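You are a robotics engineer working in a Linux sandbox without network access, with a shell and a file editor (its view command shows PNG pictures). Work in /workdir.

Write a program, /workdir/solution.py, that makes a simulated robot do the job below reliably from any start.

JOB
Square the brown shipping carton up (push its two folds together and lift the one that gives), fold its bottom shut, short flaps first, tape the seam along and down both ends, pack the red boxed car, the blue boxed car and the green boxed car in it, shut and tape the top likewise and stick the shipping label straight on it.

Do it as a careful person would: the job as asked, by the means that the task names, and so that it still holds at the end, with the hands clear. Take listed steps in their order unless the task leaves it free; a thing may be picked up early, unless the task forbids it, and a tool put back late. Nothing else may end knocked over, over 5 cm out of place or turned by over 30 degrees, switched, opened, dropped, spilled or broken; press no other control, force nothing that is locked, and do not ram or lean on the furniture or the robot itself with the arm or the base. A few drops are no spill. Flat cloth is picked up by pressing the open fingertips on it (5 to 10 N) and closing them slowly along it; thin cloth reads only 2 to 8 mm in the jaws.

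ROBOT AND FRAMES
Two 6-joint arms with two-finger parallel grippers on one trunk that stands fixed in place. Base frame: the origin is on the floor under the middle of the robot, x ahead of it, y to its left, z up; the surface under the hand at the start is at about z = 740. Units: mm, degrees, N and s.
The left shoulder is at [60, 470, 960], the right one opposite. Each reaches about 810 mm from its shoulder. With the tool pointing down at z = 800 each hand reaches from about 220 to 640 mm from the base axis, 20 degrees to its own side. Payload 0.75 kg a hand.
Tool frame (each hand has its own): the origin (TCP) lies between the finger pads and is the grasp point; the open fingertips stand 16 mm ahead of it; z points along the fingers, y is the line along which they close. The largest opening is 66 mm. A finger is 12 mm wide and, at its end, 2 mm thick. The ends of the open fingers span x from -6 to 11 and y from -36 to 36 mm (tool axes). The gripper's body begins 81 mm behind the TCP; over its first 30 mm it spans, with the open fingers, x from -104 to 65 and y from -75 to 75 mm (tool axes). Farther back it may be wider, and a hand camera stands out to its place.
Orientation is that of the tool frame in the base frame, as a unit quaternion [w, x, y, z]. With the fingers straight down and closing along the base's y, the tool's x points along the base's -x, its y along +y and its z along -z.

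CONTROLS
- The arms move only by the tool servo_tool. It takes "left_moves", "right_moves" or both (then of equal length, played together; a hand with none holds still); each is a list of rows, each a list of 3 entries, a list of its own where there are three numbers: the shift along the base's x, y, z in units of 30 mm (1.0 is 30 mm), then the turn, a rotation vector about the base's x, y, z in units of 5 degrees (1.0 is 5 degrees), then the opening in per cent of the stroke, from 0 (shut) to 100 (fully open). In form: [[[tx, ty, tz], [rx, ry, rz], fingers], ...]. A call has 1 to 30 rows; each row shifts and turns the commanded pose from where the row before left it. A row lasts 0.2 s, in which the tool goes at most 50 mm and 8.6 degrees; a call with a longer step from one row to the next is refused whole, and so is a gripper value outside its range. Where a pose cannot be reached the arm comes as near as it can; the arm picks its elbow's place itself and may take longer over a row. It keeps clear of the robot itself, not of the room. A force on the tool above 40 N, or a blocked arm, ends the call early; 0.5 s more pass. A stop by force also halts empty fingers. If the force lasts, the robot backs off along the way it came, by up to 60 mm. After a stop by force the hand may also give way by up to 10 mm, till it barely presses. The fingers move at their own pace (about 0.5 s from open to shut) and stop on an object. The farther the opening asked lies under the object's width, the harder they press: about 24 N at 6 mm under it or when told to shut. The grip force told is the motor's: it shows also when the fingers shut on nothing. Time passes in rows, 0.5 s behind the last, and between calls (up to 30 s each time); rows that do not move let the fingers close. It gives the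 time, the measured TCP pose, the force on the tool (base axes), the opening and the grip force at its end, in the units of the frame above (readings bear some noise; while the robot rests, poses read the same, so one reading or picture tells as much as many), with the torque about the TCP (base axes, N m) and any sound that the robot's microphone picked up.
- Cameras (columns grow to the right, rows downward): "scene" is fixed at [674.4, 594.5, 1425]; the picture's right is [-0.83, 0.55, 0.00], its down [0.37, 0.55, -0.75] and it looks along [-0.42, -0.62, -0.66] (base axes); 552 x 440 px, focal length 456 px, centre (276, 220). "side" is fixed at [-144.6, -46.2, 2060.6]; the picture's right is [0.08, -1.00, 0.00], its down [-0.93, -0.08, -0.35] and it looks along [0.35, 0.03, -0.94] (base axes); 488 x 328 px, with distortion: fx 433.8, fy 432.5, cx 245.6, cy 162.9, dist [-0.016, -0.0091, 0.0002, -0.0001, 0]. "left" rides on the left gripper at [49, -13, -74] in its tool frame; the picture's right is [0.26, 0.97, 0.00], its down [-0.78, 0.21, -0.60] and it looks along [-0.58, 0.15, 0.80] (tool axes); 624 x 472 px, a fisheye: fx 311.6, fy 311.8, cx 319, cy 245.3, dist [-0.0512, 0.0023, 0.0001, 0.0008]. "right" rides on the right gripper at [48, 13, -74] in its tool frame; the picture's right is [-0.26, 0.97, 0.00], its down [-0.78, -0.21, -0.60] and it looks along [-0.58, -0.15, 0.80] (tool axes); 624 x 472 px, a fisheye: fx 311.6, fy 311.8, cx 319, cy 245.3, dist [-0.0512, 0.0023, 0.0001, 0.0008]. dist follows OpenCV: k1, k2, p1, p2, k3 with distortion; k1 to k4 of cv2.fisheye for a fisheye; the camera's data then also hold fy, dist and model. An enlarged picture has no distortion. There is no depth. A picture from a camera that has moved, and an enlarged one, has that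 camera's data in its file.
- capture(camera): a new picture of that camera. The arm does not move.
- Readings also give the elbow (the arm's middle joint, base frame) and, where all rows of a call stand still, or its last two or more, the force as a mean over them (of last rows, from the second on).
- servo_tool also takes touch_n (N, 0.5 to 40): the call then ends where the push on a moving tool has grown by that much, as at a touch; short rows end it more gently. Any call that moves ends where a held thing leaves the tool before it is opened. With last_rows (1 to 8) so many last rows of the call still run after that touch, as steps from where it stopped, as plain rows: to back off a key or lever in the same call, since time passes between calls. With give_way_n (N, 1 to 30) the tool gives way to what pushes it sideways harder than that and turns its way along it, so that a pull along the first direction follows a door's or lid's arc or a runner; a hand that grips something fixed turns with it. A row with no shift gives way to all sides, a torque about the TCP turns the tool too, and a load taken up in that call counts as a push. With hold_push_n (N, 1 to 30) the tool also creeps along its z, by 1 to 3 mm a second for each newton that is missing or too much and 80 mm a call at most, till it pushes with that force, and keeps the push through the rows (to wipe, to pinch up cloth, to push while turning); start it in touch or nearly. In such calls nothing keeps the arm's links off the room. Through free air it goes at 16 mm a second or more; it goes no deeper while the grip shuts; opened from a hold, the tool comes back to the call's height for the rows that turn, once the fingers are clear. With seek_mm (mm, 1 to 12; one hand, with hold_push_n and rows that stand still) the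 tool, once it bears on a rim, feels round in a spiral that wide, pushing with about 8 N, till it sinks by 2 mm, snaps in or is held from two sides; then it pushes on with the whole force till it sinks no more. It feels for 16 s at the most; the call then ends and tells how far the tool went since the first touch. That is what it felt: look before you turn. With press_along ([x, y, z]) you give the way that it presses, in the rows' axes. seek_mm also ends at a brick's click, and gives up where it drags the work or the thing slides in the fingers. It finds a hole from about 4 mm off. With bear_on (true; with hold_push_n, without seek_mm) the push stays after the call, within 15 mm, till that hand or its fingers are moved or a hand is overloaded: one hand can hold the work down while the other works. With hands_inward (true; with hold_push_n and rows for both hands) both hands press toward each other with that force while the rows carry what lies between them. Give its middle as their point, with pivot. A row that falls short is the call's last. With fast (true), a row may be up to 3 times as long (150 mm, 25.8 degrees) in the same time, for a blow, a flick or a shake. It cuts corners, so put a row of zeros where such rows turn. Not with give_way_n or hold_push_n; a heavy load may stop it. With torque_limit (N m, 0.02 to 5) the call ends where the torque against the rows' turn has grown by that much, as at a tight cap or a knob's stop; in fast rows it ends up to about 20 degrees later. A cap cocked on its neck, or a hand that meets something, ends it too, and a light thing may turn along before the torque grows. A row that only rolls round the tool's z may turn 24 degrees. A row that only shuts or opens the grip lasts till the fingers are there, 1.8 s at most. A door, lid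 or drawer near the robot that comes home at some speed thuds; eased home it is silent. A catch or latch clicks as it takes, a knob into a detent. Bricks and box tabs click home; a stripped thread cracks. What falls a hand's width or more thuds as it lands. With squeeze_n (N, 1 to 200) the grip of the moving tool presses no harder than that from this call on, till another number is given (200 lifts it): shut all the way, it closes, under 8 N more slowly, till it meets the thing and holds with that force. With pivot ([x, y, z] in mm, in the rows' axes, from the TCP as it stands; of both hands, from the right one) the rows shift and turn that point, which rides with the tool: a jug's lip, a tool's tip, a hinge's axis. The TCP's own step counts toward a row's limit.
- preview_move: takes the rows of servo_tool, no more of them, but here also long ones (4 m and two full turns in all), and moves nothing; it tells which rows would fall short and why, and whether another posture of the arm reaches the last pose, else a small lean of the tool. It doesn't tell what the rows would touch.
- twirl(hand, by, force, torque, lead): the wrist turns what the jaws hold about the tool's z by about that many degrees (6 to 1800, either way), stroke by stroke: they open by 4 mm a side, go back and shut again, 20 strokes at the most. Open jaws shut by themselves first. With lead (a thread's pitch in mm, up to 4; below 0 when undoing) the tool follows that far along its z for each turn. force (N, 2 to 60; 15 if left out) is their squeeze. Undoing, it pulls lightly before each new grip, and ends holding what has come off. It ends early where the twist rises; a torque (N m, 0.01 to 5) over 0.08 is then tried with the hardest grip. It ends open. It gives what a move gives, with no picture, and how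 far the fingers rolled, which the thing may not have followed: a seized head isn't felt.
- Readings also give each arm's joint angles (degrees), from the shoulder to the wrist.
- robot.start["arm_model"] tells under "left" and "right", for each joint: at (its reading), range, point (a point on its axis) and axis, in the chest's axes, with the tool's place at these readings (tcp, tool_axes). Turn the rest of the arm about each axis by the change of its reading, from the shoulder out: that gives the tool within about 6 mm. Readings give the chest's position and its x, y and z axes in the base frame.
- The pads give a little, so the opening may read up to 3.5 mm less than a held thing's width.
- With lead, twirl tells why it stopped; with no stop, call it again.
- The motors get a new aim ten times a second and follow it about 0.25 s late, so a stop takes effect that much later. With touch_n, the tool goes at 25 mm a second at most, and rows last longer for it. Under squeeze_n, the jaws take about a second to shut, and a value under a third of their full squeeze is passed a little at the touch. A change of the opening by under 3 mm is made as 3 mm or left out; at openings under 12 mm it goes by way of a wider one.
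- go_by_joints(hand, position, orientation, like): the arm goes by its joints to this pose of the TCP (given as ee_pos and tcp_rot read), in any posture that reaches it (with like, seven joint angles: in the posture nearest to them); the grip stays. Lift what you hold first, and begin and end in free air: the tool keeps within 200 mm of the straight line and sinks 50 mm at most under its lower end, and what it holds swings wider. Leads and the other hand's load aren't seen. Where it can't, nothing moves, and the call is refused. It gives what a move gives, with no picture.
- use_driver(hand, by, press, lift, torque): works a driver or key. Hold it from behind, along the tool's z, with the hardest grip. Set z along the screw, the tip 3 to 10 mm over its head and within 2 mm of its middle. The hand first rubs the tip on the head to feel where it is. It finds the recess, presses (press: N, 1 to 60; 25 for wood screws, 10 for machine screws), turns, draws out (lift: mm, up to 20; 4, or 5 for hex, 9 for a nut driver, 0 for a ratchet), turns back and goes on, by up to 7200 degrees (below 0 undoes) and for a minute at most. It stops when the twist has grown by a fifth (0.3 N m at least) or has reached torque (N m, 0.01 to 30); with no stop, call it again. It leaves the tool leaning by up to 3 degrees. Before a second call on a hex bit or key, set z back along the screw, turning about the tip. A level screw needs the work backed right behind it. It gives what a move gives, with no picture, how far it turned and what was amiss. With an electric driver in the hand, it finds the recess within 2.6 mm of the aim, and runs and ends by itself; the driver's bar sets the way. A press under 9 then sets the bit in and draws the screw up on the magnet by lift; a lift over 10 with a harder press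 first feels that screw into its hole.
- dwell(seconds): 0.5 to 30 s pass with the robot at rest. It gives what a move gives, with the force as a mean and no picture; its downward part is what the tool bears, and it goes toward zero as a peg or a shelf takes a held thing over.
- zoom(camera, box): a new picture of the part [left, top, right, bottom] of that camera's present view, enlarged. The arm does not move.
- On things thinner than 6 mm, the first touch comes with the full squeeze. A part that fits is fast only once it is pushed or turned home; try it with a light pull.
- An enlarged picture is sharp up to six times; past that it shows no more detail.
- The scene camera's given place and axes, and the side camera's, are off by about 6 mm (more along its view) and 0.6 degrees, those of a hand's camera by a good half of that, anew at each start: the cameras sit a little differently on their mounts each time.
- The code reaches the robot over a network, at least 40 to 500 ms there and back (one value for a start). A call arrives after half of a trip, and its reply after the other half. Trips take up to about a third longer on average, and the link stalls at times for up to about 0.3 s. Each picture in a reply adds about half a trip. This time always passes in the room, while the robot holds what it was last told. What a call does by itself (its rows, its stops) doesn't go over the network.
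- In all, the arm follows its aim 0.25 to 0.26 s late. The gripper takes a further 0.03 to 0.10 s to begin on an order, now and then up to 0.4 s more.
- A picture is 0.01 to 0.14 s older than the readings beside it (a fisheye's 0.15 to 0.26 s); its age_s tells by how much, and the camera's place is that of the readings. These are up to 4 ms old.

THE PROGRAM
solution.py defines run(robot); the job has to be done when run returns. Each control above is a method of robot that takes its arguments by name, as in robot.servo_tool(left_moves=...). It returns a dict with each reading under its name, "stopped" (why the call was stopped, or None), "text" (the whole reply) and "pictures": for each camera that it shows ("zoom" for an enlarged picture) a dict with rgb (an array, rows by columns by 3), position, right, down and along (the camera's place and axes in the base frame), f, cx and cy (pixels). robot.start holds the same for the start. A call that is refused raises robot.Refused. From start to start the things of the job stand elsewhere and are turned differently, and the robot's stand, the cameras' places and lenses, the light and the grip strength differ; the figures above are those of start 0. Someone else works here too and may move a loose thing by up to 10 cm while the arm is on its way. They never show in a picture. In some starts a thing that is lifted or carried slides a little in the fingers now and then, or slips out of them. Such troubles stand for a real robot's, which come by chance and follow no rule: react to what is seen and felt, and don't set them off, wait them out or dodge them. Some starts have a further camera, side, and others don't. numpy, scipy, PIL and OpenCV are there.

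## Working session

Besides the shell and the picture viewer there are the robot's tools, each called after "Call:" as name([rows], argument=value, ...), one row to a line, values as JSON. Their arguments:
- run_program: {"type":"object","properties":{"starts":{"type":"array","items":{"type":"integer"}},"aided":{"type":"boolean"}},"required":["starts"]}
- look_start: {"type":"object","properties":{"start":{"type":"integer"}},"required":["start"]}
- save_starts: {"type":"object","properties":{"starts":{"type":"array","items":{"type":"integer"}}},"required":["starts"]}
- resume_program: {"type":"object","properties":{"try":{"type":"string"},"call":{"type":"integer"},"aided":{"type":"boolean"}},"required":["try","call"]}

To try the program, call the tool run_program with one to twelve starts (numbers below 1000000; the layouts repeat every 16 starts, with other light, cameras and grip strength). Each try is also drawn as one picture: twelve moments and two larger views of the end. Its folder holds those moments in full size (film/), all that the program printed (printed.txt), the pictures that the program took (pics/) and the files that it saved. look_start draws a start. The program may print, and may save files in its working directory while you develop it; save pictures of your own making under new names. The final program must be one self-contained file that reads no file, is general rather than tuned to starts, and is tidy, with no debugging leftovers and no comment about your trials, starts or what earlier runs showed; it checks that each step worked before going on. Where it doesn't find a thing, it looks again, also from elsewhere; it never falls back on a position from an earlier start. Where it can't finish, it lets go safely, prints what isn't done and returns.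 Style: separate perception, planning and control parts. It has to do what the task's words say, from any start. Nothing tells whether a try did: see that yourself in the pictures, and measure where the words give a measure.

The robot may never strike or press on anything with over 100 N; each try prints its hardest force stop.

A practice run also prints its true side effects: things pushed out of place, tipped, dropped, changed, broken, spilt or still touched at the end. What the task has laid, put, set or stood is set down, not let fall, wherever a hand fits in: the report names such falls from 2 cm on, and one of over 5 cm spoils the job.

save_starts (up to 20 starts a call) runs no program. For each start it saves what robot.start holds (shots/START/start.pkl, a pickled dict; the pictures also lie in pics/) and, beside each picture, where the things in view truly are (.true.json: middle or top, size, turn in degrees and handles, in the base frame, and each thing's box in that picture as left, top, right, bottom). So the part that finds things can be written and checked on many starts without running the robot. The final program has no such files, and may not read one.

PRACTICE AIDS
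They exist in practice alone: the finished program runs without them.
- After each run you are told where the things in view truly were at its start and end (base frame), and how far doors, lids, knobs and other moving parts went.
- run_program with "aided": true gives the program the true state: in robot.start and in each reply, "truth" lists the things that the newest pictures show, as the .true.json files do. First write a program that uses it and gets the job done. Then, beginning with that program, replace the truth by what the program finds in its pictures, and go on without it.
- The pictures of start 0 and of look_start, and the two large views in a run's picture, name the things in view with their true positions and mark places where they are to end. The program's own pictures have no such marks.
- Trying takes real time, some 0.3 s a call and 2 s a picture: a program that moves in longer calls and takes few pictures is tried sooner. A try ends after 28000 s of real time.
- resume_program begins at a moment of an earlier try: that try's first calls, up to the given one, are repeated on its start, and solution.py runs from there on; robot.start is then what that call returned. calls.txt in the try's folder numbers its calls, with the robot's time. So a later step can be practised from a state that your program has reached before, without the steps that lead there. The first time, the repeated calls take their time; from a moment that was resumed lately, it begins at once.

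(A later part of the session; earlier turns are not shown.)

```bash
cd /workdir; cat src/d_shape.py src/f_space.py src/g_post.py
```

```text
# ---------------------------------------------------------------- perception: fitting shapes to pictures
#
# A shape is a list of parts, painted in turn; a part is a set of flat faces of one stuff.

RING = 24
Part = namedtuple("Part", "stuff rings weight", defaults=[1.0])
Fit = namedtuple("Fit", "frame values agreement")


def ring(corners):
    """Points round a face, close enough to follow the bends of a fisheye."""
    corners = np.asarray(corners, float)
    return np.linspace(corners, np.roll(corners, -1, 0), RING // len(corners), endpoint=False, axis=1).reshape(-1, 3)


def sheet(low, high, z):
    return ring([(low[0], low[1], z), (high[0], low[1], z), (high[0], high[1], z), (low[0], high[1], z)])[None]


def disc(x, y, z, radius):
    return np.array([vec(x, y, z) + radius * heading(a) for a in np.arange(RING) * 360 / RING])[None]


def prism(top, depth, sides=4):
    """A face and the walls that hang under it."""
    upper = top[0, ::RING // sides]
    return np.concatenate([top, [ring([a, b, b - depth * EZ, a - depth * EZ])
                                 for a, b in zip(upper, np.roll(upper, 1, 0))]])


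def painted(view, shape, frame, border=0):
    """Which part, counted from 1, each pixel shows within a window of the picture; and that window."""
    outlines = [view.pixels(frame.at(part.rings)) for part in shape]
    every = np.concatenate(outlines).reshape(-1, 2)
    low = np.clip(every.min(0) - 1 - border, 0, view.size - 1).astype(int)
    high = np.clip(every.max(0) + 2 + border, low + 1, view.size).astype(int)
    canvas = np.zeros((high - low)[::-1], np.uint8)
    for number, faces in enumerate(outlines, 1):
        for face in np.int32(np.clip(faces - low, -2000, 2000) * 16):
            cv2.fillPoly(canvas, [face], number, cv2.LINE_8, 4)
    return canvas, np.s_[low[1]:high[1], low[0]:high[0]]


def support(views, shape, frame):
    """The sum of the votes of all pixels that a shape covers."""
    total = 0.0
    for view in views:
        canvas, window = painted(view, shape, frame)
        total += sum(part.weight * float(ballot(view, part.stuff)[window][canvas == number].sum())
                     for number, part in enumerate(shape, 1))
    return total


def agreement(views, shape, frame):
    """How well the pictures bear out a shape's outline: 1 where all agrees, 0 where nothing does."""
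    votes, count = 0.0, 150.0
    for view in views:
        canvas, window = painted(view, shape, frame, 8)
        for stuff in {part.stuff for part in shape}:
            own = np.isin(canvas, [n for n, part in enumerate(shape, 1) if part.stuff == stuff])
            depth = ndimage.distance_transform_edt(own) - ndimage.distance_transform_edt(~own)
            band = (np.abs(depth) > 1.2) & (np.abs(depth) < 4.5) & own.any()
            cast = ballot(view, stuff)[window]
            inner, outer = cast[band & own], cast[band & ~own]
            told = min(np.abs(inner).sum(), np.abs(outer).sum())
            if told > 0:
                votes += told * (inner.sum() / np.abs(inner).sum() - outer.sum() / np.abs(outer).sum()) / 2
                count += told
    return votes / count


def fit_shape(views, model, spread):
    """The values, near zero, for which the shape and frame that model gives suit the pictures best."""
    spread = np.asarray(spread, float)

    def cost(x):
        return 3 * x @ x - support(views, *model(x * spread))

    x = np.zeros(len(spread))
    for step in (1.0, -0.4, 0.15):
        simplex = x + step * np.eye(len(x) + 1, len(x), -1)
        x = minimize(cost, x, method="Nelder-Mead", options=dict(
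            initial_simplex=simplex, xatol=abs(step) / 12, fatol=np.inf, maxfev=70 * len(x))).x
    shape, frame = model(x * spread)
    return Fit(frame, x * spread, agreement(views, shape, frame))


def slid(frame, values):
    """A frame shifted on the table and turned about its upright."""
    return Pose(frame.p + vec(values[0], values[1], 0), rot_z(values[2]) @ frame.R)


def fit_on_table(views, shape, frame, spread=(10, 10, 6)):
    return fit_shape(views, lambda values: (shape, slid(frame, values)), spread)


def fit_held(views, shape, frame, pivot, spread):
    """Fit a thing that may have shifted and turned about a point of its own; a spread of 0 rules that motion out."""
    free = np.eye(6)[np.flatnonzero(spread)]
    return fit_shape(views, lambda values: (shape, frame @ Pose(pivot) @ nudge(values @ free) @ Pose(-pivot)),
                     free @ spread)


def spot(views, shape, height, yaws, near=None, taken=()):
    """Rough frame of a shape whose origin is at this height: on the table or near a point, but not at taken ones."""
    cell = 5.0
    xs, ys = np.arange(0, 950, cell), np.arange(-700, 700, cell)
    reach = int(max(np.hypot(*part.rings.T[:2]).max() for part in shape) / cell) + 6
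    plans = []
    for part in shape:
        votes, told = np.zeros((2, len(xs), len(ys)), np.float32)
        level = Pose((0, 0, height + (part.rings[..., 2].min() + part.rings[..., 2].max()) / 2))
        for view in views:
            plan, seen = plan_view(view, ballot(view, part.stuff), level, xs, ys)
            votes += plan * seen
            told += np.abs(plan) * seen
        plans.append(votes / (told + 0.3))
    X, Y = np.meshgrid(xs, ys, indexing="ij")
    allowed = (X > 150) & (np.abs(Y) < 560) if near is None else np.hypot(X - near[0], Y - near[1]) < 160
    for point in taken:
        allowed &= np.hypot(X - point[0], Y - point[1]) > 70
    best = (-np.inf, None)
    for yaw in yaws:
        canvas, score = np.zeros((2 * reach + 1,) * 2, np.uint8), 0.0
        for number, part in enumerate(shape, 1):
            for face in part.rings @ rot_z(yaw).T:
                cv2.fillPoly(canvas, [np.int32((face[:, 1::-1] / cell + reach) * 16)], number, cv2.LINE_8, 4)
        for number, (part, plan) in enumerate(zip(shape, plans), 1):
            alike = np.isin(canvas, [n for n, other in enumerate(shape, 1) if other.stuff == part.stuff])
            own, around = canvas == number, ndimage.binary_dilation(alike, iterations=4) & ~alike
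            if own.any():
                kernel = np.float32(own / own.sum() - around / around.sum())
                score = score + cv2.filter2D(plan, -1, kernel, borderType=cv2.BORDER_CONSTANT)
        i, j = np.unravel_index(np.where(allowed, score, -np.inf).argmax(), X.shape)
        best = max(best, (score[i, j], Pose((xs[i], ys[j], height), rot_z(yaw))), key=lambda pair: pair[0])
    return best[1]


# ---------------------------------------------------------------- perception: the things' shapes

CAR = vec(122, 52, 43)
LABEL_HEIGHT = TABLE + 75
FLAT_CARTON = [Part("card", sheet((-LONG / 2, -126), (LONG / 2 + SHORT, 126), 9))]
# The gun's frame lies on the outer face of its side plate, x along the handle toward the roller and z along the roller.
GUN = [Part("tape", np.concatenate([prism(disc(34, 25, 53.5, 53), 48, 12),
                                    [ring([(82, 46, 5), (127, -42, 5), (127, -42, 53), (82, 46, 53)])]])),
       Part("red", disc(34, 25, 53.5, 36.5)), Part("red", prism(sheet((-155, -10), (-27, 10), 44), 30))]
# The label's y points from its free end into the feeder.
LABEL = [Part("paper", sheet((-38, -57), (38, 57), 0))]
FEEDER = [Part("dark", prism(sheet((-59, -26), (59, 83), -1), 74))] + LABEL
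# The leaflet's frame lies in the middle of its board's foot, y away from the robot.
LEAFLET_TOP = vec(0, 124, 265)
LEAFLET = [Part("paper", ring([(-210, 0, 0), (210, 0, 0), LEAFLET_TOP + 210 * EX, LEAFLET_TOP - 210 * EX])[None])]


def car_shape(colour, size=CAR):
    faces = prism(sheet(-size / 2, size / 2, size[2] / 2), size[2])
    return [Part(colour, faces[1:]), Part(colour, faces[:1], 2.0)]


def find_leaflet(views):
    frames = [Pose((x, y, TABLE), rot_z(yaw)) for x in range(520, 880, 45) for y in range(-240, 241, 60)
              for yaw in (-115, -90, -65)]
    return fit_on_table(views, LEAFLET, max(frames, key=lambda frame: support(views, LEAFLET, frame)), (30, 30, 12))


# ---------------------------------------------------------------- perception: the standing carton
#
# The rim is a frame in the middle of the open end, level with the long flaps' creases, x along the seam.
# Flaps are counted round from the one at +x; a flap's angle is 0 upright and 90 shut.

RIM_ON_FLAPS, RIM_ON_BOTTOM = 179.7, 108.5
CREASES = np.array([(101.9, 0, -3.8), (0, 74.4, 0), (-101.9, 0, -3.8), (0, -74.4, 0)])
HALF_WALLS = vec(103.75, 76.25)
Carton = namedtuple("Carton", "rim depth flaps")


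def carton_shape(depth, flaps, skew=0.0):
    faces = [prism(sheet(-HALF_WALLS, HALF_WALLS, 0), depth)]
    for number, angle in enumerate(flaps):
        half = (SHORT, LONG)[number % 2] / 2 - 3
        crease = Pose(CREASES[number], rot_z(90 * number) @ rot_y(-angle))
        faces += [crease.at(ring([(x, -half, 0), (x, half, 0), (x, half, 73.5), (x, -half, 73.5)]))[None]
                  for x in (-1.9, 1.9)]
    faces = np.concatenate(faces)
    faces[..., 0] += faces[..., 1] * np.tan(np.radians(skew))
    return [Part("card", faces)]


def fit_carton(views, expected):
    """The carton as the pictures show it, how far its walls are out of square, and the agreement."""
    depth, flaps = expected.depth, np.array(expected.flaps, float)
    rim = fit_on_table(views, carton_shape(depth, flaps), expected.rim, (25, 25, 8)).frame
    for number in (1, 3, 0, 2):
        def merit(angle):
            trial = np.where(np.arange(4) == number, angle, flaps)
            return support(views, carton_shape(depth, trial), rim) - 8 * abs(angle - expected.flaps[number])

        flaps[number] = max([flaps[number], -35, -18, 0, 18, 36, 54, 72, 90], key=merit)

    def model(values):
        return carton_shape(depth, flaps + vec(0, values[3], 0, values[4]), values[5]), slid(rim, values)

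    fit = fit_shape(views, model, (4, 4, 2, 4, 4, 2))
    return Carton(fit.frame, depth, flaps + vec(0, fit.values[3], 0, fit.values[4])), fit.values[5], fit.agreement


# ---------------------------------------------------------------- planning: room and routes

class Box:
    """A block about the origin of a frame."""

    def __init__(self, frame, size):
        self.frame, self.half = frame, np.asarray(size, float) / 2

    @classmethod
    def between(cls, frame, low, high):
        return cls(frame @ Pose(np.add(low, high) / 2), np.subtract(high, low))

    def balls(self, spacing=22.0):
        """Balls (x, y, z, radius) that fill the block."""
        radius = min(self.half.min(), spacing * 0.7)
        axes = [np.linspace(-h, h, int(np.ceil(2 * h / spacing)) + 1) for h in self.half - radius]
        points = self.frame.at(np.stack(np.meshgrid(*axes), -1).reshape(-1, 3))
        return np.column_stack([points, np.full(len(points), radius)])


FIXTURES = {"table": Box.between(Pose(), (150, -1500, 600), (1500, 1500, TABLE)),
            "robot": Box.between(Pose(), (-400, -700, 700), (172, 700, 846)),
            "table left": Box.between(Pose(), (150, 620, 700), (1500, 1500, TABLE + 60)),
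            "table right": Box.between(Pose(), (150, -1500, 700), (1500, -560, TABLE + 60))}


def hand_balls(side, opening):
    """Balls (x, y, z, radius) that make up a hand, in its tool's frame."""
    finger = [(0, 1.2, 15.5, 1.5), (7, 1.2, 15.5, 1.5), (-1, 3, 8, 3.3), (7, 3, 8, 3.3), (-4, 6, -3, 6), (7, 6, -3, 6),
              (-7, 10, -17, 9), (7, 10, -17, 9), (-10, 15, -34, 12), (9, 15, -34, 12), (-15, 18, -56, 13),
              (16, 18, -56, 13)]
    balls = [(x, s * (opening / 2 + y), z, r) for x, y, z, r in finger for s in (-1, 1)]
    balls += [(x, y, -86, 18) for x in (-15, 8) for y in np.linspace(-60, 60, 7)]
    balls += [(-52, 0, -110, 20), (-72, 0, -100, 24), (-84, 0, -108, 24), (28, 10 * SIDE[side], -84, 10),
              (48.5, 13 * SIDE[side], -74, 14)]
    return np.array(balls + [(0, 0, z, 35) for z in (-120, -147, -174, -198)], float)


def placed(pose, balls):
    return np.column_stack([pose.at(balls[:, :3]), balls[:, 3]])


def arm_balls(side, joints, errors, hand):
    """Balls that make up an arm with its hand, in the base frame."""
    elbow, wrist, tool = arm_chain(side, joints + errors.zeros)
    links = np.concatenate([np.linspace(wrist, elbow, 9)[1:], np.linspace(elbow, shoulder(side), 6)[1:3]])
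    return np.concatenate([placed(tool, hand), np.column_stack([links, np.full(len(links), 36.0)])])


class Room:
    """What one arm has to keep clear of: blocks, and the balls of the other arm."""

    def __init__(self, side, errors, hand, boxes, balls=None):
        self.side, self.errors, self.hand, self.balls = side, errors, hand, balls
        self.boxes, self.names = boxes, list(boxes)
        self.axes = np.array([box.frame.R for box in boxes.values()])
        self.middles = np.array([box.frame.p for box in boxes.values()])[:, None]
        self.halves = np.array([box.half for box in boxes.values()])[:, None]

    def block_gaps(self, balls):
        beyond = np.abs((balls[:, :3] - self.middles) @ self.axes) - self.halves
        outside = np.sqrt((np.maximum(beyond, 0) ** 2).sum(-1)) + np.minimum(beyond.max(-1), 0)
        return (outside - balls[:, 3]).min(1)

    def gaps(self, joints):
        """The least distance to each block and, last, to the other arm."""
        own, other = arm_balls(self.side, joints, self.errors, self.hand), np.inf
        if self.balls is not None:
            other = (cdist(own[:, :3], self.balls[:, :3]) - own[:, 3:] - self.balls[:, 3]).min()
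        return np.append(self.block_gaps(own), other)

    def follow(self, poses, joints):
        """The postures along a row of tool poses; None where a joint's end or the straight wrist is met."""
        postures = []
        for pose in poses:
            following = self.errors.joints(pose, joints)
            if (following is None or joint_margin(following) < 3 or following[2] < 22 or abs(following[4]) < WRIST_BENT
                    or np.abs(following - joints).max() > 45):
                return None
            postures.append(following)
            joints = following
        return postures

    def best_posture(self, poses, present):
        """The posture at the first of these poses from which the arm follows them best, and the room it then has."""
        poses = [a.toward(b, share) for a, b in zip(poses, poses[1:] + poses[-1:])
                 for share in np.arange(0, 1, 1 / np.ceil(max(np.divide(a.gap(b), (40, 15))) + 1e-6))]
        best = (None, -np.inf)
        for first in self.errors.solutions(poses[0]):
            postures = self.follow(poses, first)
            if postures:
                score = min(min(self.gaps(q).min(), 2 * joint_margin(q), q[2] - 20, 2 * abs(q[4]) - 10, 30)
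                            for q in postures)
                score -= np.abs(first - present).sum() / 200 + 10 * (first[4] < 0)
                best = max(best, (first, score), key=lambda pair: pair[1])
        return best

    def route(self, start, goal, margin=28.0):
        """Postures that lead from start to goal, as far from all things as margin or the two ends; else None."""
        ends = [(q, self.gaps(q)) for q in (start, goal)]
        reach = vec(9, 9, 7, 4, 4.5, 2.5)

        def free(q):
            needed = np.min([np.maximum(gaps - 1.5, -8) + 0.2 * max(0, np.linalg.norm((q - end) * reach) - 25)
                             for end, gaps in ends], axis=0)
            return q[2] > 21 and (self.gaps(q) >= np.minimum(margin, needed)).all()

        def joined(a, b):
            count = int(np.linalg.norm((b - a) * reach) / 20) + 2
            shares = np.linspace(0, 1, count)[1:]
            return all(free(a + share * (b - a)) for share in np.append(shares[count // 2::4], shares))

        return [goal] if joined(start, goal) else self.shortened(self.searched(start, goal, joined, reach), joined)

    def exits(self, joints):
        """Postures straight above and behind the tool."""
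        tool = self.errors.tool(joints)
        found = [self.errors.joints(tool.shifted(way * mm), joints)
                 for mm in (60, 130) for way in (EZ, -tool.z, unit(EZ - tool.z))]
        return [q for q in found if q is not None and joint_margin(q) > 2 and q[4] * joints[4] > 0]

    def searched(self, start, goal, joined, reach):
        """Grow a tree of postures from either end till they meet."""
        trees = [[[end]] + [[end, q] for q in self.exits(end) if joined(end, q)] for end in (start, goal)]
        for out, home in product(*trees):
            if joined(out[-1], home[-1]):
                return out + home[::-1]
        chance = np.random.default_rng(1)
        low = np.maximum(np.minimum(start, goal) - vec(35, 45, 45, 60, 50, 50), JOINT_LOW + vec(3, 3, 22, 3, 3, 3))
        high = np.minimum(np.maximum(start, goal) + vec(20, 15, 30, 60, 50, 50), JOINT_HIGH - vec(3, 3, 20, 3, 3, 3))

        def nearest(tree, q):
            return tree[int(np.linalg.norm((np.array([branch[-1] for branch in tree]) - q) * reach, axis=1).argmin())]

        for attempt in range(1500):
            grown, other = trees[attempt % 2], trees[1 - attempt % 2]
            toward = chance.uniform(low, high)
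            branch = nearest(grown, toward)
            step = toward - branch[-1]
            q = branch[-1] + step * min(1, chance.uniform(40, 260) / np.linalg.norm(step * reach))
            if joined(branch[-1], q):
                grown.append(branch + [q])
                meeting = nearest(other, q)
                if joined(q, meeting[-1]):
                    return (grown[-1] + meeting[::-1])[::-1 if attempt % 2 else 1]
        return None

    @staticmethod
    def shortened(path, joined):
        if path is None:
            return None
        at, kept = 0, []
        while at < len(path) - 1:
            at = next((k for k in range(len(path) - 1, at + 1, -1) if joined(path[at], path[k])), at + 1)
            kept.append(path[at])
        return kept


# ---------------------------------------------------------------- planning: postures

DOWN = rot_y(180)
HAND_CORNERS = np.array([(x, y, z) for x in (-104, 65) for y in (-75, 75) for z in (-81, -140)]
                        + [(0, y, 16) for y in (-36, 36)], float)


def rest_joints(side):
    """A posture out of the way, high over the arm's own side."""
    pose = Pose((300, -430 * SIDE[side], 1040), rot_z(15 * SIDE[side]) @ DOWN)
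    return arm_solutions(side, pose)[0]


def looking_poses(side, target, elevation, distance, bearing, above=12.0):
    """Tool poses, rolled all round, whose camera sees a target from one direction, above the picture's middle."""
    eye = target + distance * turn(heading(bearing - 90), elevation) @ heading(bearing)
    along = unit(target - eye)
    for roll in range(0, 360, 30):
        right = unit(np.cross(heading(roll) + 0.01 * EZ, along))
        pose = Pose(eye, np.column_stack([right, np.cross(along, right), along])) @ hand_camera(side).inv()
        yield pose.turned(pose.y, -above, about=eye)


def view_posture(room, present, target, distance, elevation, unlike):
    """A posture near the present one that sees a target about as asked, and not from the bearings in unlike."""
    found = []
    for rise, stretch in ((0, 1.0), (-12, 1.0), (15, 1.0), (0, 1.25), (-20, 1.25), (20, 1.25)):
        for direction in range(0, 360, 20):
            cost = 2 * abs(rise) + 150 * (stretch - 1) + sum(4 * max(0, 60 - abs(wrap(direction - b))) for b in unlike)
            for pose in looking_poses(room.side, target, elevation + rise, distance * stretch, direction, 18.0):
                found += [(cost + np.abs(q - present) @ vec(.5, .5, .5, .5, .3, .3) + 100 * (q[4] * present[4] < 0), q)
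                          for q in room.errors.solutions(pose)
                          if joint_margin(q) > 10 and abs(q[3]) < 110 and q[4] > 15 and q[2] > 40]
    return next((q for _, q in sorted(found, key=lambda pair: pair[0]) if room.gaps(q).min() > 30), None)


def survey_postures(side, carton, count):
    """Postures, as unlike as may be, from which a hand's camera sees the whole flat carton."""
    middle = carton.at(SHORT / 2, 0, 10)
    found = []
    for bearing in range(0, 360, 30):
        for elevation, distance in ((85, 290), (62, 290), (42, 330), (65, 380)):
            for pose in looking_poses(side, middle, elevation, distance, bearing):
                corners = pose.at(HAND_CORNERS)
                if (corners[:, 2].min() < TABLE + 140 or carton.local(corners)[:, 1].max() > 170
                        or corners[:, 0].max() > max(580, middle[0] + 150)):
                    continue
                found += [q for q in arm_solutions(side, pose)
                          if joint_margin(q) > 12 and abs(q[3]) < 80 and abs(q[4]) > 15 and q[2] > 40]
    found = np.array(found)
    scaled = found * vec(2, 1.5, 1, 1, 1, 0.5)
    chosen = [int(np.abs(found[:, 3:] - vec(0, 70, 0)).sum(1).argmin())]
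    while len(chosen) < count:
        chosen.append(int(np.linalg.norm(scaled[:, None] - scaled[chosen], axis=2).min(1).argmax()))
    tour = chosen[:1]
    while len(tour) < count:
        tour.append(min(set(chosen) - set(tour), key=lambda k: np.abs(found[k] - found[tour[-1]]).max()))
    return found[tour]
```

```bash
cd /workdir; cat src/h_plan.py
```

```text
# ---------------------------------------------------------------- planning: steps and obstacles

# A step: where each hand goes, the force with which it then pushes, and the speed.
Step = namedtuple("Step", "hands pushes speed", defaults=[None, 40.0])
# A grip: the tool before a thing, at it, and once the pads have set the thing square to them; all in the thing's frame.
Grip = namedtuple("Grip", "before at level")
CAMERA_EDGE, TIP_MIDDLE, BACK_EDGE = vec(9, 0, 17), vec(3.2, 0, 17), vec(-2.5, 0, 17)
SLACK = {side: np.zeros(3) for side in SIDES}


def reaching(point, R, nose=TIP_MIDDLE):
    """The tool pose with these axes that has its nose at a point."""
    return Pose(point - R @ nose, R)


def track(steps, side):
    return [step.hands[side] for step in steps if side in step.hands]


def one_hand(side, poses, push=None, speed=60.0):
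    return [Step({side: pose}, None if push is None else {side: push}, speed) for pose in poses]


def taking_steps(side, place, grip):
    """Up to a thing, round it and up with it."""
    return one_hand(side, [place @ grip.before, place @ grip.at, (place @ grip.level).shifted(0, 0, 100)])


def setting_steps(side, place, grip):
    pose = place @ grip.level
    return one_hand(side, [pose.shifted(0, 0, 100), pose], speed=40)


def choose(options, rate, enough=20.0):
    """Of (option, cost) pairs, the option whose least rating, less its cost, is greatest; and that rating."""
    def worth(rating):
        return min(rating, 2 * rating - 6)

    best, most = (None, -np.inf), -80.0
    for option, cost in sorted(options, key=lambda pair: pair[1]):
        least, ratings = enough, iter(rate(option))
        while worth(least) - cost > most:
            rating = next(ratings, None)
            if rating is None:
                best, most = (option, least), worth(least) - cost
            else:
                least = min(least, rating)
    return best


def stations(xs, ys, yaws, height, usual=None):
    """Level frames to choose from, with a cost for straying from the usual one, or from the first."""
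    frames = [Pose((x, y, TABLE + height), rot_z(yaw)) for x in xs for y in ys for yaw in yaws]
    return [(frame, vec(*frame.gap(usual or frames[0])) @ (1 / 25, 1 / 6)) for frame in frames]


def between(start, goal, count):
    return [start.toward(goal, share) for share in np.linspace(0, 1, count)]


def facing(carton, direction):
    """The same carton, with the seam counted from the end that suits a direction."""
    if carton.rim.x @ direction >= 0:
        return carton
    return Carton(carton.rim @ Pose(R=rot_z(180)), carton.depth, np.roll(carton.flaps, 2))


def with_flaps(carton, long, angle):
    return carton._replace(flaps=np.where(np.arange(4) % 2 == long, angle, carton.flaps))


def carton_box(carton):
    """A block round the carton and its flaps."""
    angles = np.radians(carton.flaps)
    out = 74 * np.maximum(-np.sin(angles), 0) + np.tile(HALF_WALLS + 1.5, 2)
    return Box.between(carton.rim, (-out[2], -out[3], -carton.depth), (out[0], out[1], 3 + 71 * np.cos(angles).max()))


def flat_box(flat):
    return Box.between(flat, (-LONG / 2, -127, 0), (LONG / 2 + SHORT, 127, 13))


def car_boxes(car):
    return {"box": Box(car, CAR)}


def gun_boxes(gun):
    return {"handle": Box.between(gun, (-157, -11, 0), (-20, 11, 45)),
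            "roll": Box.between(gun, (-20, -30, 0), (88, 79, 58)),
            "nose": Box.between(gun, (80, -50, 0), (152, 15, 58))}


def feeder_boxes(label):
    return {"body": Box.between(label, (-60, -36, -75), (60, 84, 0)),
            "label": Box.between(label, (-38, -57, -2), (38, -36, 0))}


def leaflet_boxes(leaflet):
    board = leaflet.turned(leaflet.x, -np.degrees(np.arctan2(*LEAFLET_TOP[1:])))
    return {"board": Box.between(board, (-215, -5, -40), (215, 110, 300)),
            "foot": Box.between(leaflet, (-215, 10, 0), (215, 200, 30))}


DRAGS = [((side, roll, lean), abs(lean) / 5) for side in SIDES for roll in range(0, 360, 45) for lean in (0, -20, 20, -35)]


def dragging_steps(start, goal, side, roll, lean):
    """One hand presses its spread fingertips on a level face, at the start frame, and drags that to the goal."""
    path = [frame @ reaching(np.zeros(3), rot_z(roll) @ rot_y(lean) @ DOWN) for frame in between(start, goal, 4)]
    friction = 2.0 * (goal.p - start.p) / max(goal.gap(start)[0], 20)
    return (one_hand(side, [path[0].shifted(0, 0, 45), path[0]], np.zeros(3), 40) + one_hand(side, path[:1], -7 * EZ)
            + one_hand(side, path[1:], friction - 7 * EZ, 50) + one_hand(side, path[-1:], -7 * EZ)
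            + one_hand(side, [path[-1], path[-1].shifted(0, 0, 45)], np.zeros(3)))


# ---------------------------------------------------------------- planning: squaring

DIAGONAL, FOLD_LEAN = 36.0, 12.0
FLAT_TO_MIDDLE = Pose((SHORT / 2, 0, 9))


def fold_span(angle):
    """The distance between the two outer folds once the walls have opened by an angle."""
    return np.sqrt(LONG ** 2 + SHORT ** 2 + 2 * LONG * SHORT * np.cos(np.radians(angle)))


def fold_hands(left, right, fold, left_lean, right_lean):
    """Both hands, fingertips spread along the folds, leaning away from each other."""
    across = unit(right - left)
    down = np.cross(fold, across)
    return {"left": reaching(left, axes_zx(turn(fold, -left_lean) @ down, across), CAMERA_EDGE),
            "right": reaching(right, axes_zx(turn(fold, right_lean) @ down, -across), CAMERA_EDGE)}


def beside_folds(flat, gap, left_height, right_height):
    return fold_hands(flat.at(-LONG / 2 - gap, -10, left_height), flat.at(LONG / 2 + SHORT + gap, -10, right_height),
                      flat.y, FOLD_LEAN, FOLD_LEAN)


def opening_steps(flat, left_height=2.0, right_height=6.0):
    """Push the two folds together and lift the right one, which gives."""
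    left, right = flat.at(-LONG / 2, -10, left_height), flat.at(LONG / 2 + SHORT, -10, right_height)
    steps = [Step(beside_folds(flat, -2, left_height, right_height), None, 15),
             Step(beside_folds(flat, 0, left_height, right_height),
                  {"left": 11 * flat.x - EZ, "right": -11 * flat.x})]
    for angle, force in ((8, 15), (16, 14.5), (25, 12), (35, 8)):
        right = left + LONG * flat.x + turn(flat.y, -angle) @ flat.x * SHORT
        push = force * unit(right - left)
        steps.append(Step(fold_hands(left, right, flat.y, FOLD_LEAN - 0.2 * angle, FOLD_LEAN),
                          {"left": push - EZ, "right": 0.5 * EZ - push}, 30))
    return steps


def standing_steps(flat, station):
    """Lift the opening carton, turn its bottom up, bend it past square so that it stays, and stand it down."""
    first, steps = flat.at(60, -10, 0), []
    swing = wrap(yaw_of(station.x) + DIAGONAL - yaw_of(flat.x))
    for angle, force, height, lean, tip, share in (
            (45, 6, 60, 20, 0, 0), (60, 4.5, 110, 28, 0, 0), (75, 4, 150, 38, 0, 0.1), (90, 3.5, 180, 45, 0, 0.25),
            (95, 3.5, 230, 55, 15, 0.5), (95, 3.5, 230, 70, 40, 0.7), (95, 3.5, 230, 82, 65, 0.85),
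            (95, 3.5, 220, 90, 90, 1), (105, 3.2, 190, 90, 90, 1), (124, 3.2, 180, 90, 90, 1),
            (135, 3.2, 175, 90, 90, 1), (115, 2, 165, 90, 90, 1), (102, 1, 152, 90, 90, 1), (92, 0, 150, 90, 90, 1),
            (50, 0, 150, 90, 90, 1)):
        middle = np.append((first + share * (station.p - first))[:2], TABLE + height)
        across = rot_z(share * swing) @ flat.x
        half, fold = across * fold_span(angle) / 2, turn(across, -tip) @ np.cross(EZ, across)
        steps.append(Step(fold_hands(middle - half, middle + half, fold, lean, lean),
                          {"left": force * across + 0.5 * EZ, "right": 0.5 * EZ - force * across}, 55))
    return steps


def squaring_steps(flat, station):
    return [Step(beside_folds(flat, 6, 50, 50))] + opening_steps(flat) + standing_steps(flat, station)


# ---------------------------------------------------------------- planning: flaps

class Flap:
    """One flap, by its crease and the level direction that leads out of the carton there."""

    def __init__(self, rim, number):
        self.out, self.crease = rim.R @ heading(90 * number), rim.at(CREASES[number])
        self.along = np.cross(EZ, self.out)

    def inward(self, angle):
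        """The direction in which the flap is pushed shut."""
        return turn(self.along, -angle) @ -self.out

    def face(self, angle, radius):
        """A point on the outer face."""
        return self.crease + turn(self.along, -angle) @ EZ * radius - 1.9 * self.inward(angle)

    def hand(self, angle, radius, lean, camera_out=False):
        """The pose in which a hand that leans outward has its fingertips on the flap."""
        R = axes_zx(turn(self.along, lean) @ -EZ, (EZ - self.out) * (-1 if camera_out else 1))
        rocked = 5.8 * abs(np.sin(np.radians(90 - angle - lean)))
        return reaching(self.face(angle, radius), rot_z(20) @ R if camera_out else R).advanced(-rocked)


def folding_steps(rim, long, strokes, speed=40.0):
    """Both hands fold two facing flaps; a stroke is an angle, a radius, the hands' lean and a force."""
    flaps = {"left": Flap(rim, 1 if long else 2), "right": Flap(rim, 3 if long else 0)}
    return [Step({side: flap.hand(angle, radius, lean, long and side == "right") for side, flap in flaps.items()},
                 {side: force * flap.inward(angle) for side, flap in flaps.items()}, speed)
            for angle, radius, lean, force in strokes]


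def short_flap_steps(rim, angle=0.0):
    """Fold the short flaps well past shut, so that they stay down; and come away."""
    away = folding_steps(rim, False, [(100, 31, 29, 4), (50, 40, 29, 0)], 60)
    away.append(Step({side: pose.advanced(-70) for side, pose in away[-1].hands.items()}, SLACK, 120))
    return folding_steps(rim, False, [(angle - 16, 55, 80, 0), (angle, 55, 80, 0), (8, 55, 76, 5), (20, 55, 66, 5),
                                      (40, 53, 48, 5), (65, 46, 32, 5.5), (92, 33, 29, 7.5), (114, 30, 29, 9),
                                      (138, 29, 28, 11)]), away


def long_flap_steps(rim, angle=0.0):
    """Bring the long flaps to where they bear on the short ones; shut them from there; and come away."""
    away = folding_steps(rim, True, [(50, 55, 50, 0), (25, 70, 50, 0)], 60)
    away.append(Step({side: pose.advanced(-40) for side, pose in away[-1].hands.items()}, SLACK, 100))
    return (folding_steps(rim, True, [(angle - 18, 60, 80, 0), (angle, 60, 80, 0), (angle / 2 + 2, 60, 80, 4),
                                      (8, 60, 78, 5), (17, 60, 72, 7), (21, 60, 70, 11), (24, 60, 70, 14)], 20),
            folding_steps(rim, True, [(35, 60, 58, 8), (50, 58, 52, 7), (70, 55, 50, 7), (90, 50, 50, 8)], 30), away)


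def spreading_steps(rim):
    """Bend both long flaps outward from inside."""
    flaps = {"left": Flap(rim, 1), "right": Flap(rim, 3)}
    return [Step({side: reaching(flap.face(angle, radius) + (3.8 + gap) * flap.inward(angle),
                                 axes_zx(turn(flap.along, lean) @ -EZ, -flap.out), BACK_EDGE)
                  for side, flap in flaps.items()},
                 {side: -force * flap.inward(angle) for side, flap in flaps.items()})
            for angle, radius, lean, gap, force in ((0, 92, 14, 20, 0), (0, 58, 14, 20, 0), (8, 58, 14, 0, 0),
                                                    (0, 58, 14, 0, 5), (-20, 58, 16, 0, 6), (-45, 58, 25, 0, 6),
                                                    (-15, 60, 14, 12, 0), (-10, 100, 14, 10, 0))]


FLAP_PINCHES = [((lean, camera), abs(lean - 12) / 6) for lean in (0, 12, 24) for camera in (1, -1)]


def sliding_steps(carton, goal, lean, camera):
    """The right hand pinches the near long flap and slides the carton to a goal, from and to free air."""
    flap, angle = Flap(carton.rim, 3), carton.flaps[3]
    up = turn(flap.along, -angle) @ EZ
    grip = reaching(flap.crease + up * 48, axes_zx(turn(flap.inward(angle), lean) @ -up, camera * carton.rim.x))
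    path = [rim @ carton.rim.inv() @ grip for rim in between(carton.rim, goal, 5)]
    return one_hand("right", [grip.advanced(-50)] + path + [path[-1].advanced(-50)])


# ---------------------------------------------------------------- planning: turning the carton over
#
# The body is a frame in the middle between the walls, x along the seam and z toward the end that is still open.

BODY_TO_RIM = Pose((0, 0, 53.3))
BODY_CORNERS = np.array([(x, y, z) for x in (-HALF_WALLS[0], HALF_WALLS[0]) for y in (-HALF_WALLS[1], HALF_WALLS[1])
                         for z in (-55.2, 126.4)])


def set_on_table(body, height=0.0):
    return body.shifted(0, 0, TABLE + height - body.at(BODY_CORNERS)[:, 2].min())


def open_carton(body):
    return Carton(body @ BODY_TO_RIM, RIM_ON_BOTTOM, np.zeros(4))


def quarter_turn(body, goal, spot, last_lean):
    """Both hands press the long walls at one spot and roll the carton over by a right angle."""
    camera, steps = goal.R.T @ -EZ, []
    rolling = [(share, 20, 0, 8, 70) for share in np.linspace(0, 1, 7)]
    for share, height, gap, force, speed in [(0, 0, 25, 0, 40), (0, 0, 0, 0, 40), (0, 0, 0, 8, 40), *rolling,
                                             (1, -2, 0, 7, 30), (1, -2, 0, 0, 30), (1, 5, 25, 0, 40)]:
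        R = body.toward(goal, share).R
        carried = set_on_table(Pose((1 - share) * body.at(spot) + share * goal.at(spot) - R @ spot, R), height)
        lean, hands, pushes = last_lean * max(0.0, 4 * share - 3), {}, {}
        for side in SIDES:
            inward = SIDE[side] * np.sign(body.y[1]) * carried.y
            hands[side] = reaching(carried.at(spot) - inward * (HALF_WALLS[1] + gap + 0.1 * lean),
                                   axes_zx(turn(np.cross(EZ, inward), lean) @ inward, R @ camera))
            pushes[side] = force * inward + 0.6 * EZ * (height > 10)
        steps.append(Step(hands, pushes, speed))
    return steps


def turning_over(body, station, sense):
    """The body on its side and on its bottom at the station, each with the spot that is pressed and the lean."""
    axis = station.y * np.sign(station.y @ body.y)
    down = np.column_stack([np.cross(axis, -EZ), axis, -EZ])
    lying, upright = (set_on_table(Pose(station.p, turn(station.y, sense * angle) @ down)) for angle in (90, 180))
    along = 45 * np.sign(lying.x[2])
    return (lying, vec(along, 0, -21), 0), (upright, vec(along, 0, 37), 12)


# ---------------------------------------------------------------- planning: taping

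ROLLER, ROLLER_RADIUS, PINCH = vec(138, -37, 29), 12.5, vec(-41, 0, 20)
ON_WALL, ON_TOP = HALF_WALLS[0] + ROLLER_RADIUS, 1.9 + ROLLER_RADIUS
GUN_BALLS = np.concatenate([
    Box.between(Pose(), (-157, -11, 14), (-27, 11, 44)).balls(), Box.between(Pose(), (-5, -15, 0), (75, 65, 58)).balls(30),
    [(*(vec(34, 25, z) + 39 * heading(a)), 15) for a in range(0, 360, 30) for z in (14, 44)],
    [(x, y, z, r) for x, y, r in ((138, -37, 12.5), (126, -15, 10), (103, -5, 14)) for z in (10, 29, 48)]])
GUN_GRIP = reaching(vec(-35, 0, 13), axes_zx(rot_y(-35) @ -EZ, EX))
# Once lifted, the gun's nose sinks between the pads.
HANGING_GUN = GUN_GRIP.inv() @ Pose(PINCH, rot_y(19)) @ Pose(-PINCH)
GUN_GRIPS = [(Grip(at.shifted(turn(EX, roll) @ EZ * 60), at, GUN_GRIP), abs(roll) / 1.5)
             for roll in (0, -9, 9, -18, 18) for at in [GUN_GRIP.turned(EX, roll, vec(0, 0, 25))]]


def gun_steps(rim, held, strokes, left=None):
    """A stroke gives the roller's place along the seam and over the rim, the gun's slope, and the push."""
    steps = []
    for along, height, slope, ahead, up in strokes:
        R = axes_zx(-rim.y, turn(rim.y, slope) @ rim.x)
        gun = Pose(rim.at(along, 0, height) - R @ ROLLER, R)
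        pushes = {"right": up * EZ - ahead * rim.x, **({} if left is None else {"left": left})}
        steps.append(Step({"right": gun @ held.inv()}, pushes, 25))
    return steps


BEFORE_WALL = [(140, -10, 97, 0, 0), (132, -46, 99, 0, 0)]
UP_WALL = [(ON_WALL, -46, 99, 7, 0), (ON_WALL, -25, 96, 7, 2), (ON_WALL, -4, 93, 7, 2), (ON_WALL, -1, 92, 2.5, 2)]
ONTO_TOP = [(ON_WALL, 0, 90, 2.5, 2), (115, 10, 88, 2, 2), (110, 18, 86, 2, 2), (93, 18, 84, 2, 1),
            (93, ON_TOP, 82, 1.5, -9), (45, ON_TOP, 78, 2, -10), (45, ON_TOP, 78, 0.5, -10)]
ALONG_TOP = [(-20, ON_TOP, 56, 2, -10)]
TO_THE_EDGE = [(-96, ON_TOP, 42, 2, -9), (-110, 12, 40, 1.5, -6), (-122, 2, 38, 1, -4), (-124, -8, 37, 1, -2)]
DOWN_WALL = [(-ON_WALL, -8, 37, -7, -2), (-ON_WALL, -40, 37, -7, -2)]
TEAR_OFF = [(-121, -40, 40, 0, 0), (-150, -15, 47, 0, 0), (-160, 25, 62, 0, 0)]
WHOLE_STROKE = BEFORE_WALL + UP_WALL + ONTO_TOP + ALONG_TOP + TO_THE_EDGE + DOWN_WALL + TEAR_OFF


def over_both_flaps(rim, height, along=-55.0, across=0.0, lean=18.0):
    """The left hand, fingertips spread across the seam."""
    return reaching(rim.at(along, across, height), axes_zx(turn(rim.y, -lean) @ -EZ, -rim.x))


def behind_the_gun(rim, height):
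    """The left hand, shut, on the far flap beside the tape."""
    return reaching(rim.at(50, 55, height), axes_zx(turn(rim.R @ heading(210), 22) @ -EZ, -rim.y))


# ---------------------------------------------------------------- planning: packing
#
# A car's frame lies in the middle of its box, x along it. The hand takes it by one end and leans over the other,
# which keeps the hand's body between the flaps.

FLOOR = TABLE + 7.6
BERTHS = ((61.0, 31.0), (-61.0, -31.0), (0.0, 0.0))


def car_grips(holds, rolls):
    """Grips from either end; a hold is a place along the car and the hand's lean along it."""
    grips = []
    for end, (along, lean), roll in product((0, 180), holds, rolls):
        level = Pose(R=rot_z(end)) @ reaching(vec(along, 0, CAR[2] / 2 - 19), axes_zx(rot_y(lean) @ -EZ, EX))
        at = level.turned(EX, roll, about=10 * EZ)
        grips.append((Grip(at.advanced(-60), at, level), abs(roll) / 1.5 + abs(lean) / 15))
    return grips


PACKING_GRIPS = car_grips([(-38, 28)], (0, -12, 12))
SHIFTING_GRIPS = car_grips([(0, 0), (10, 25), (-10, -25), (35, 45), (-35, -40)], (0, -18, 18))


def berth(rim, size, number, height):
    """Where a car is let go: across the carton, and at its ends rolled so that the hand leans to the middle."""
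    along, roll = BERTHS[number]
    R = turn(rim.y, -roll) @ rim.R @ rot_z(90)
    return Pose(vec(*rim.at(along, 0, 0)[:2], FLOOR + height + np.abs(R[2]) @ size / 2), R)


def packing_steps(carton, size, number, held):
    """Over the carton, inside it, and down; the last car stops short so that the fingers open above the others."""
    rim = facing(carton, heading(45)).rim
    return one_hand("left", [berth(rim, size, number, height) @ held.inv() for height in (195, 70, 9 * (number == 2))])


# ---------------------------------------------------------------- planning: the label

LABEL_BALLS = Box.between(Pose(), (-38, -57, -24), (38, 57, 2)).balls()
LABEL_PINCH, LABEL_DROOP = vec(0, -43, 0), 12.0


def label_hand(pitch, slant, camera):
    """The hand at the label's free end, dipping by pitch and turned by slant in the plane of its pads."""
    plane = turn(EX, -pitch)
    return reaching(LABEL_PINCH, axes_zy(plane @ heading(90 - slant), -camera * plane[:, 2]))


def label_grips(slant, camera):
    poses = {pitch: label_hand(pitch, slant, camera) for pitch in (33, 26, 42)}
    return [(Grip(pose.shifted(0, -40, 0), pose, pose), abs(pitch - 33) / 3) for pitch, pose in poses.items()]


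def label_seat(rim, across):
    """Where the label goes: lengthwise on one long flap, between the seam and the edge."""
    return rim @ Pose((0, across, 2.2), rot_z(90))


def laying_steps(seat, held, pitch=17.0):
    """The hanging far edge touches first; the hand then sinks and draws back, which unrolls the label."""
    touch, poses = 100 * np.sin(np.radians(pitch + LABEL_DROOP)), []
    for height in (touch + 45, touch + 12, 0.8 * touch, 0.5 * touch, 12):
        pinch = seat.at(0, 57 - np.sqrt(100 ** 2 - min(height, touch) ** 2), height)
        R = turn(seat.x, -pitch) @ seat.R
        poses.append(Pose(pinch - R @ LABEL_PINCH, R) @ held.inv())
    return one_hand("right", poses, speed=30)


def on_label(rim, seat, along, height):
    place = rim.local(seat.at(0, along, height))
    return over_both_flaps(rim, place[2], place[0], place[1], 25.0)
```

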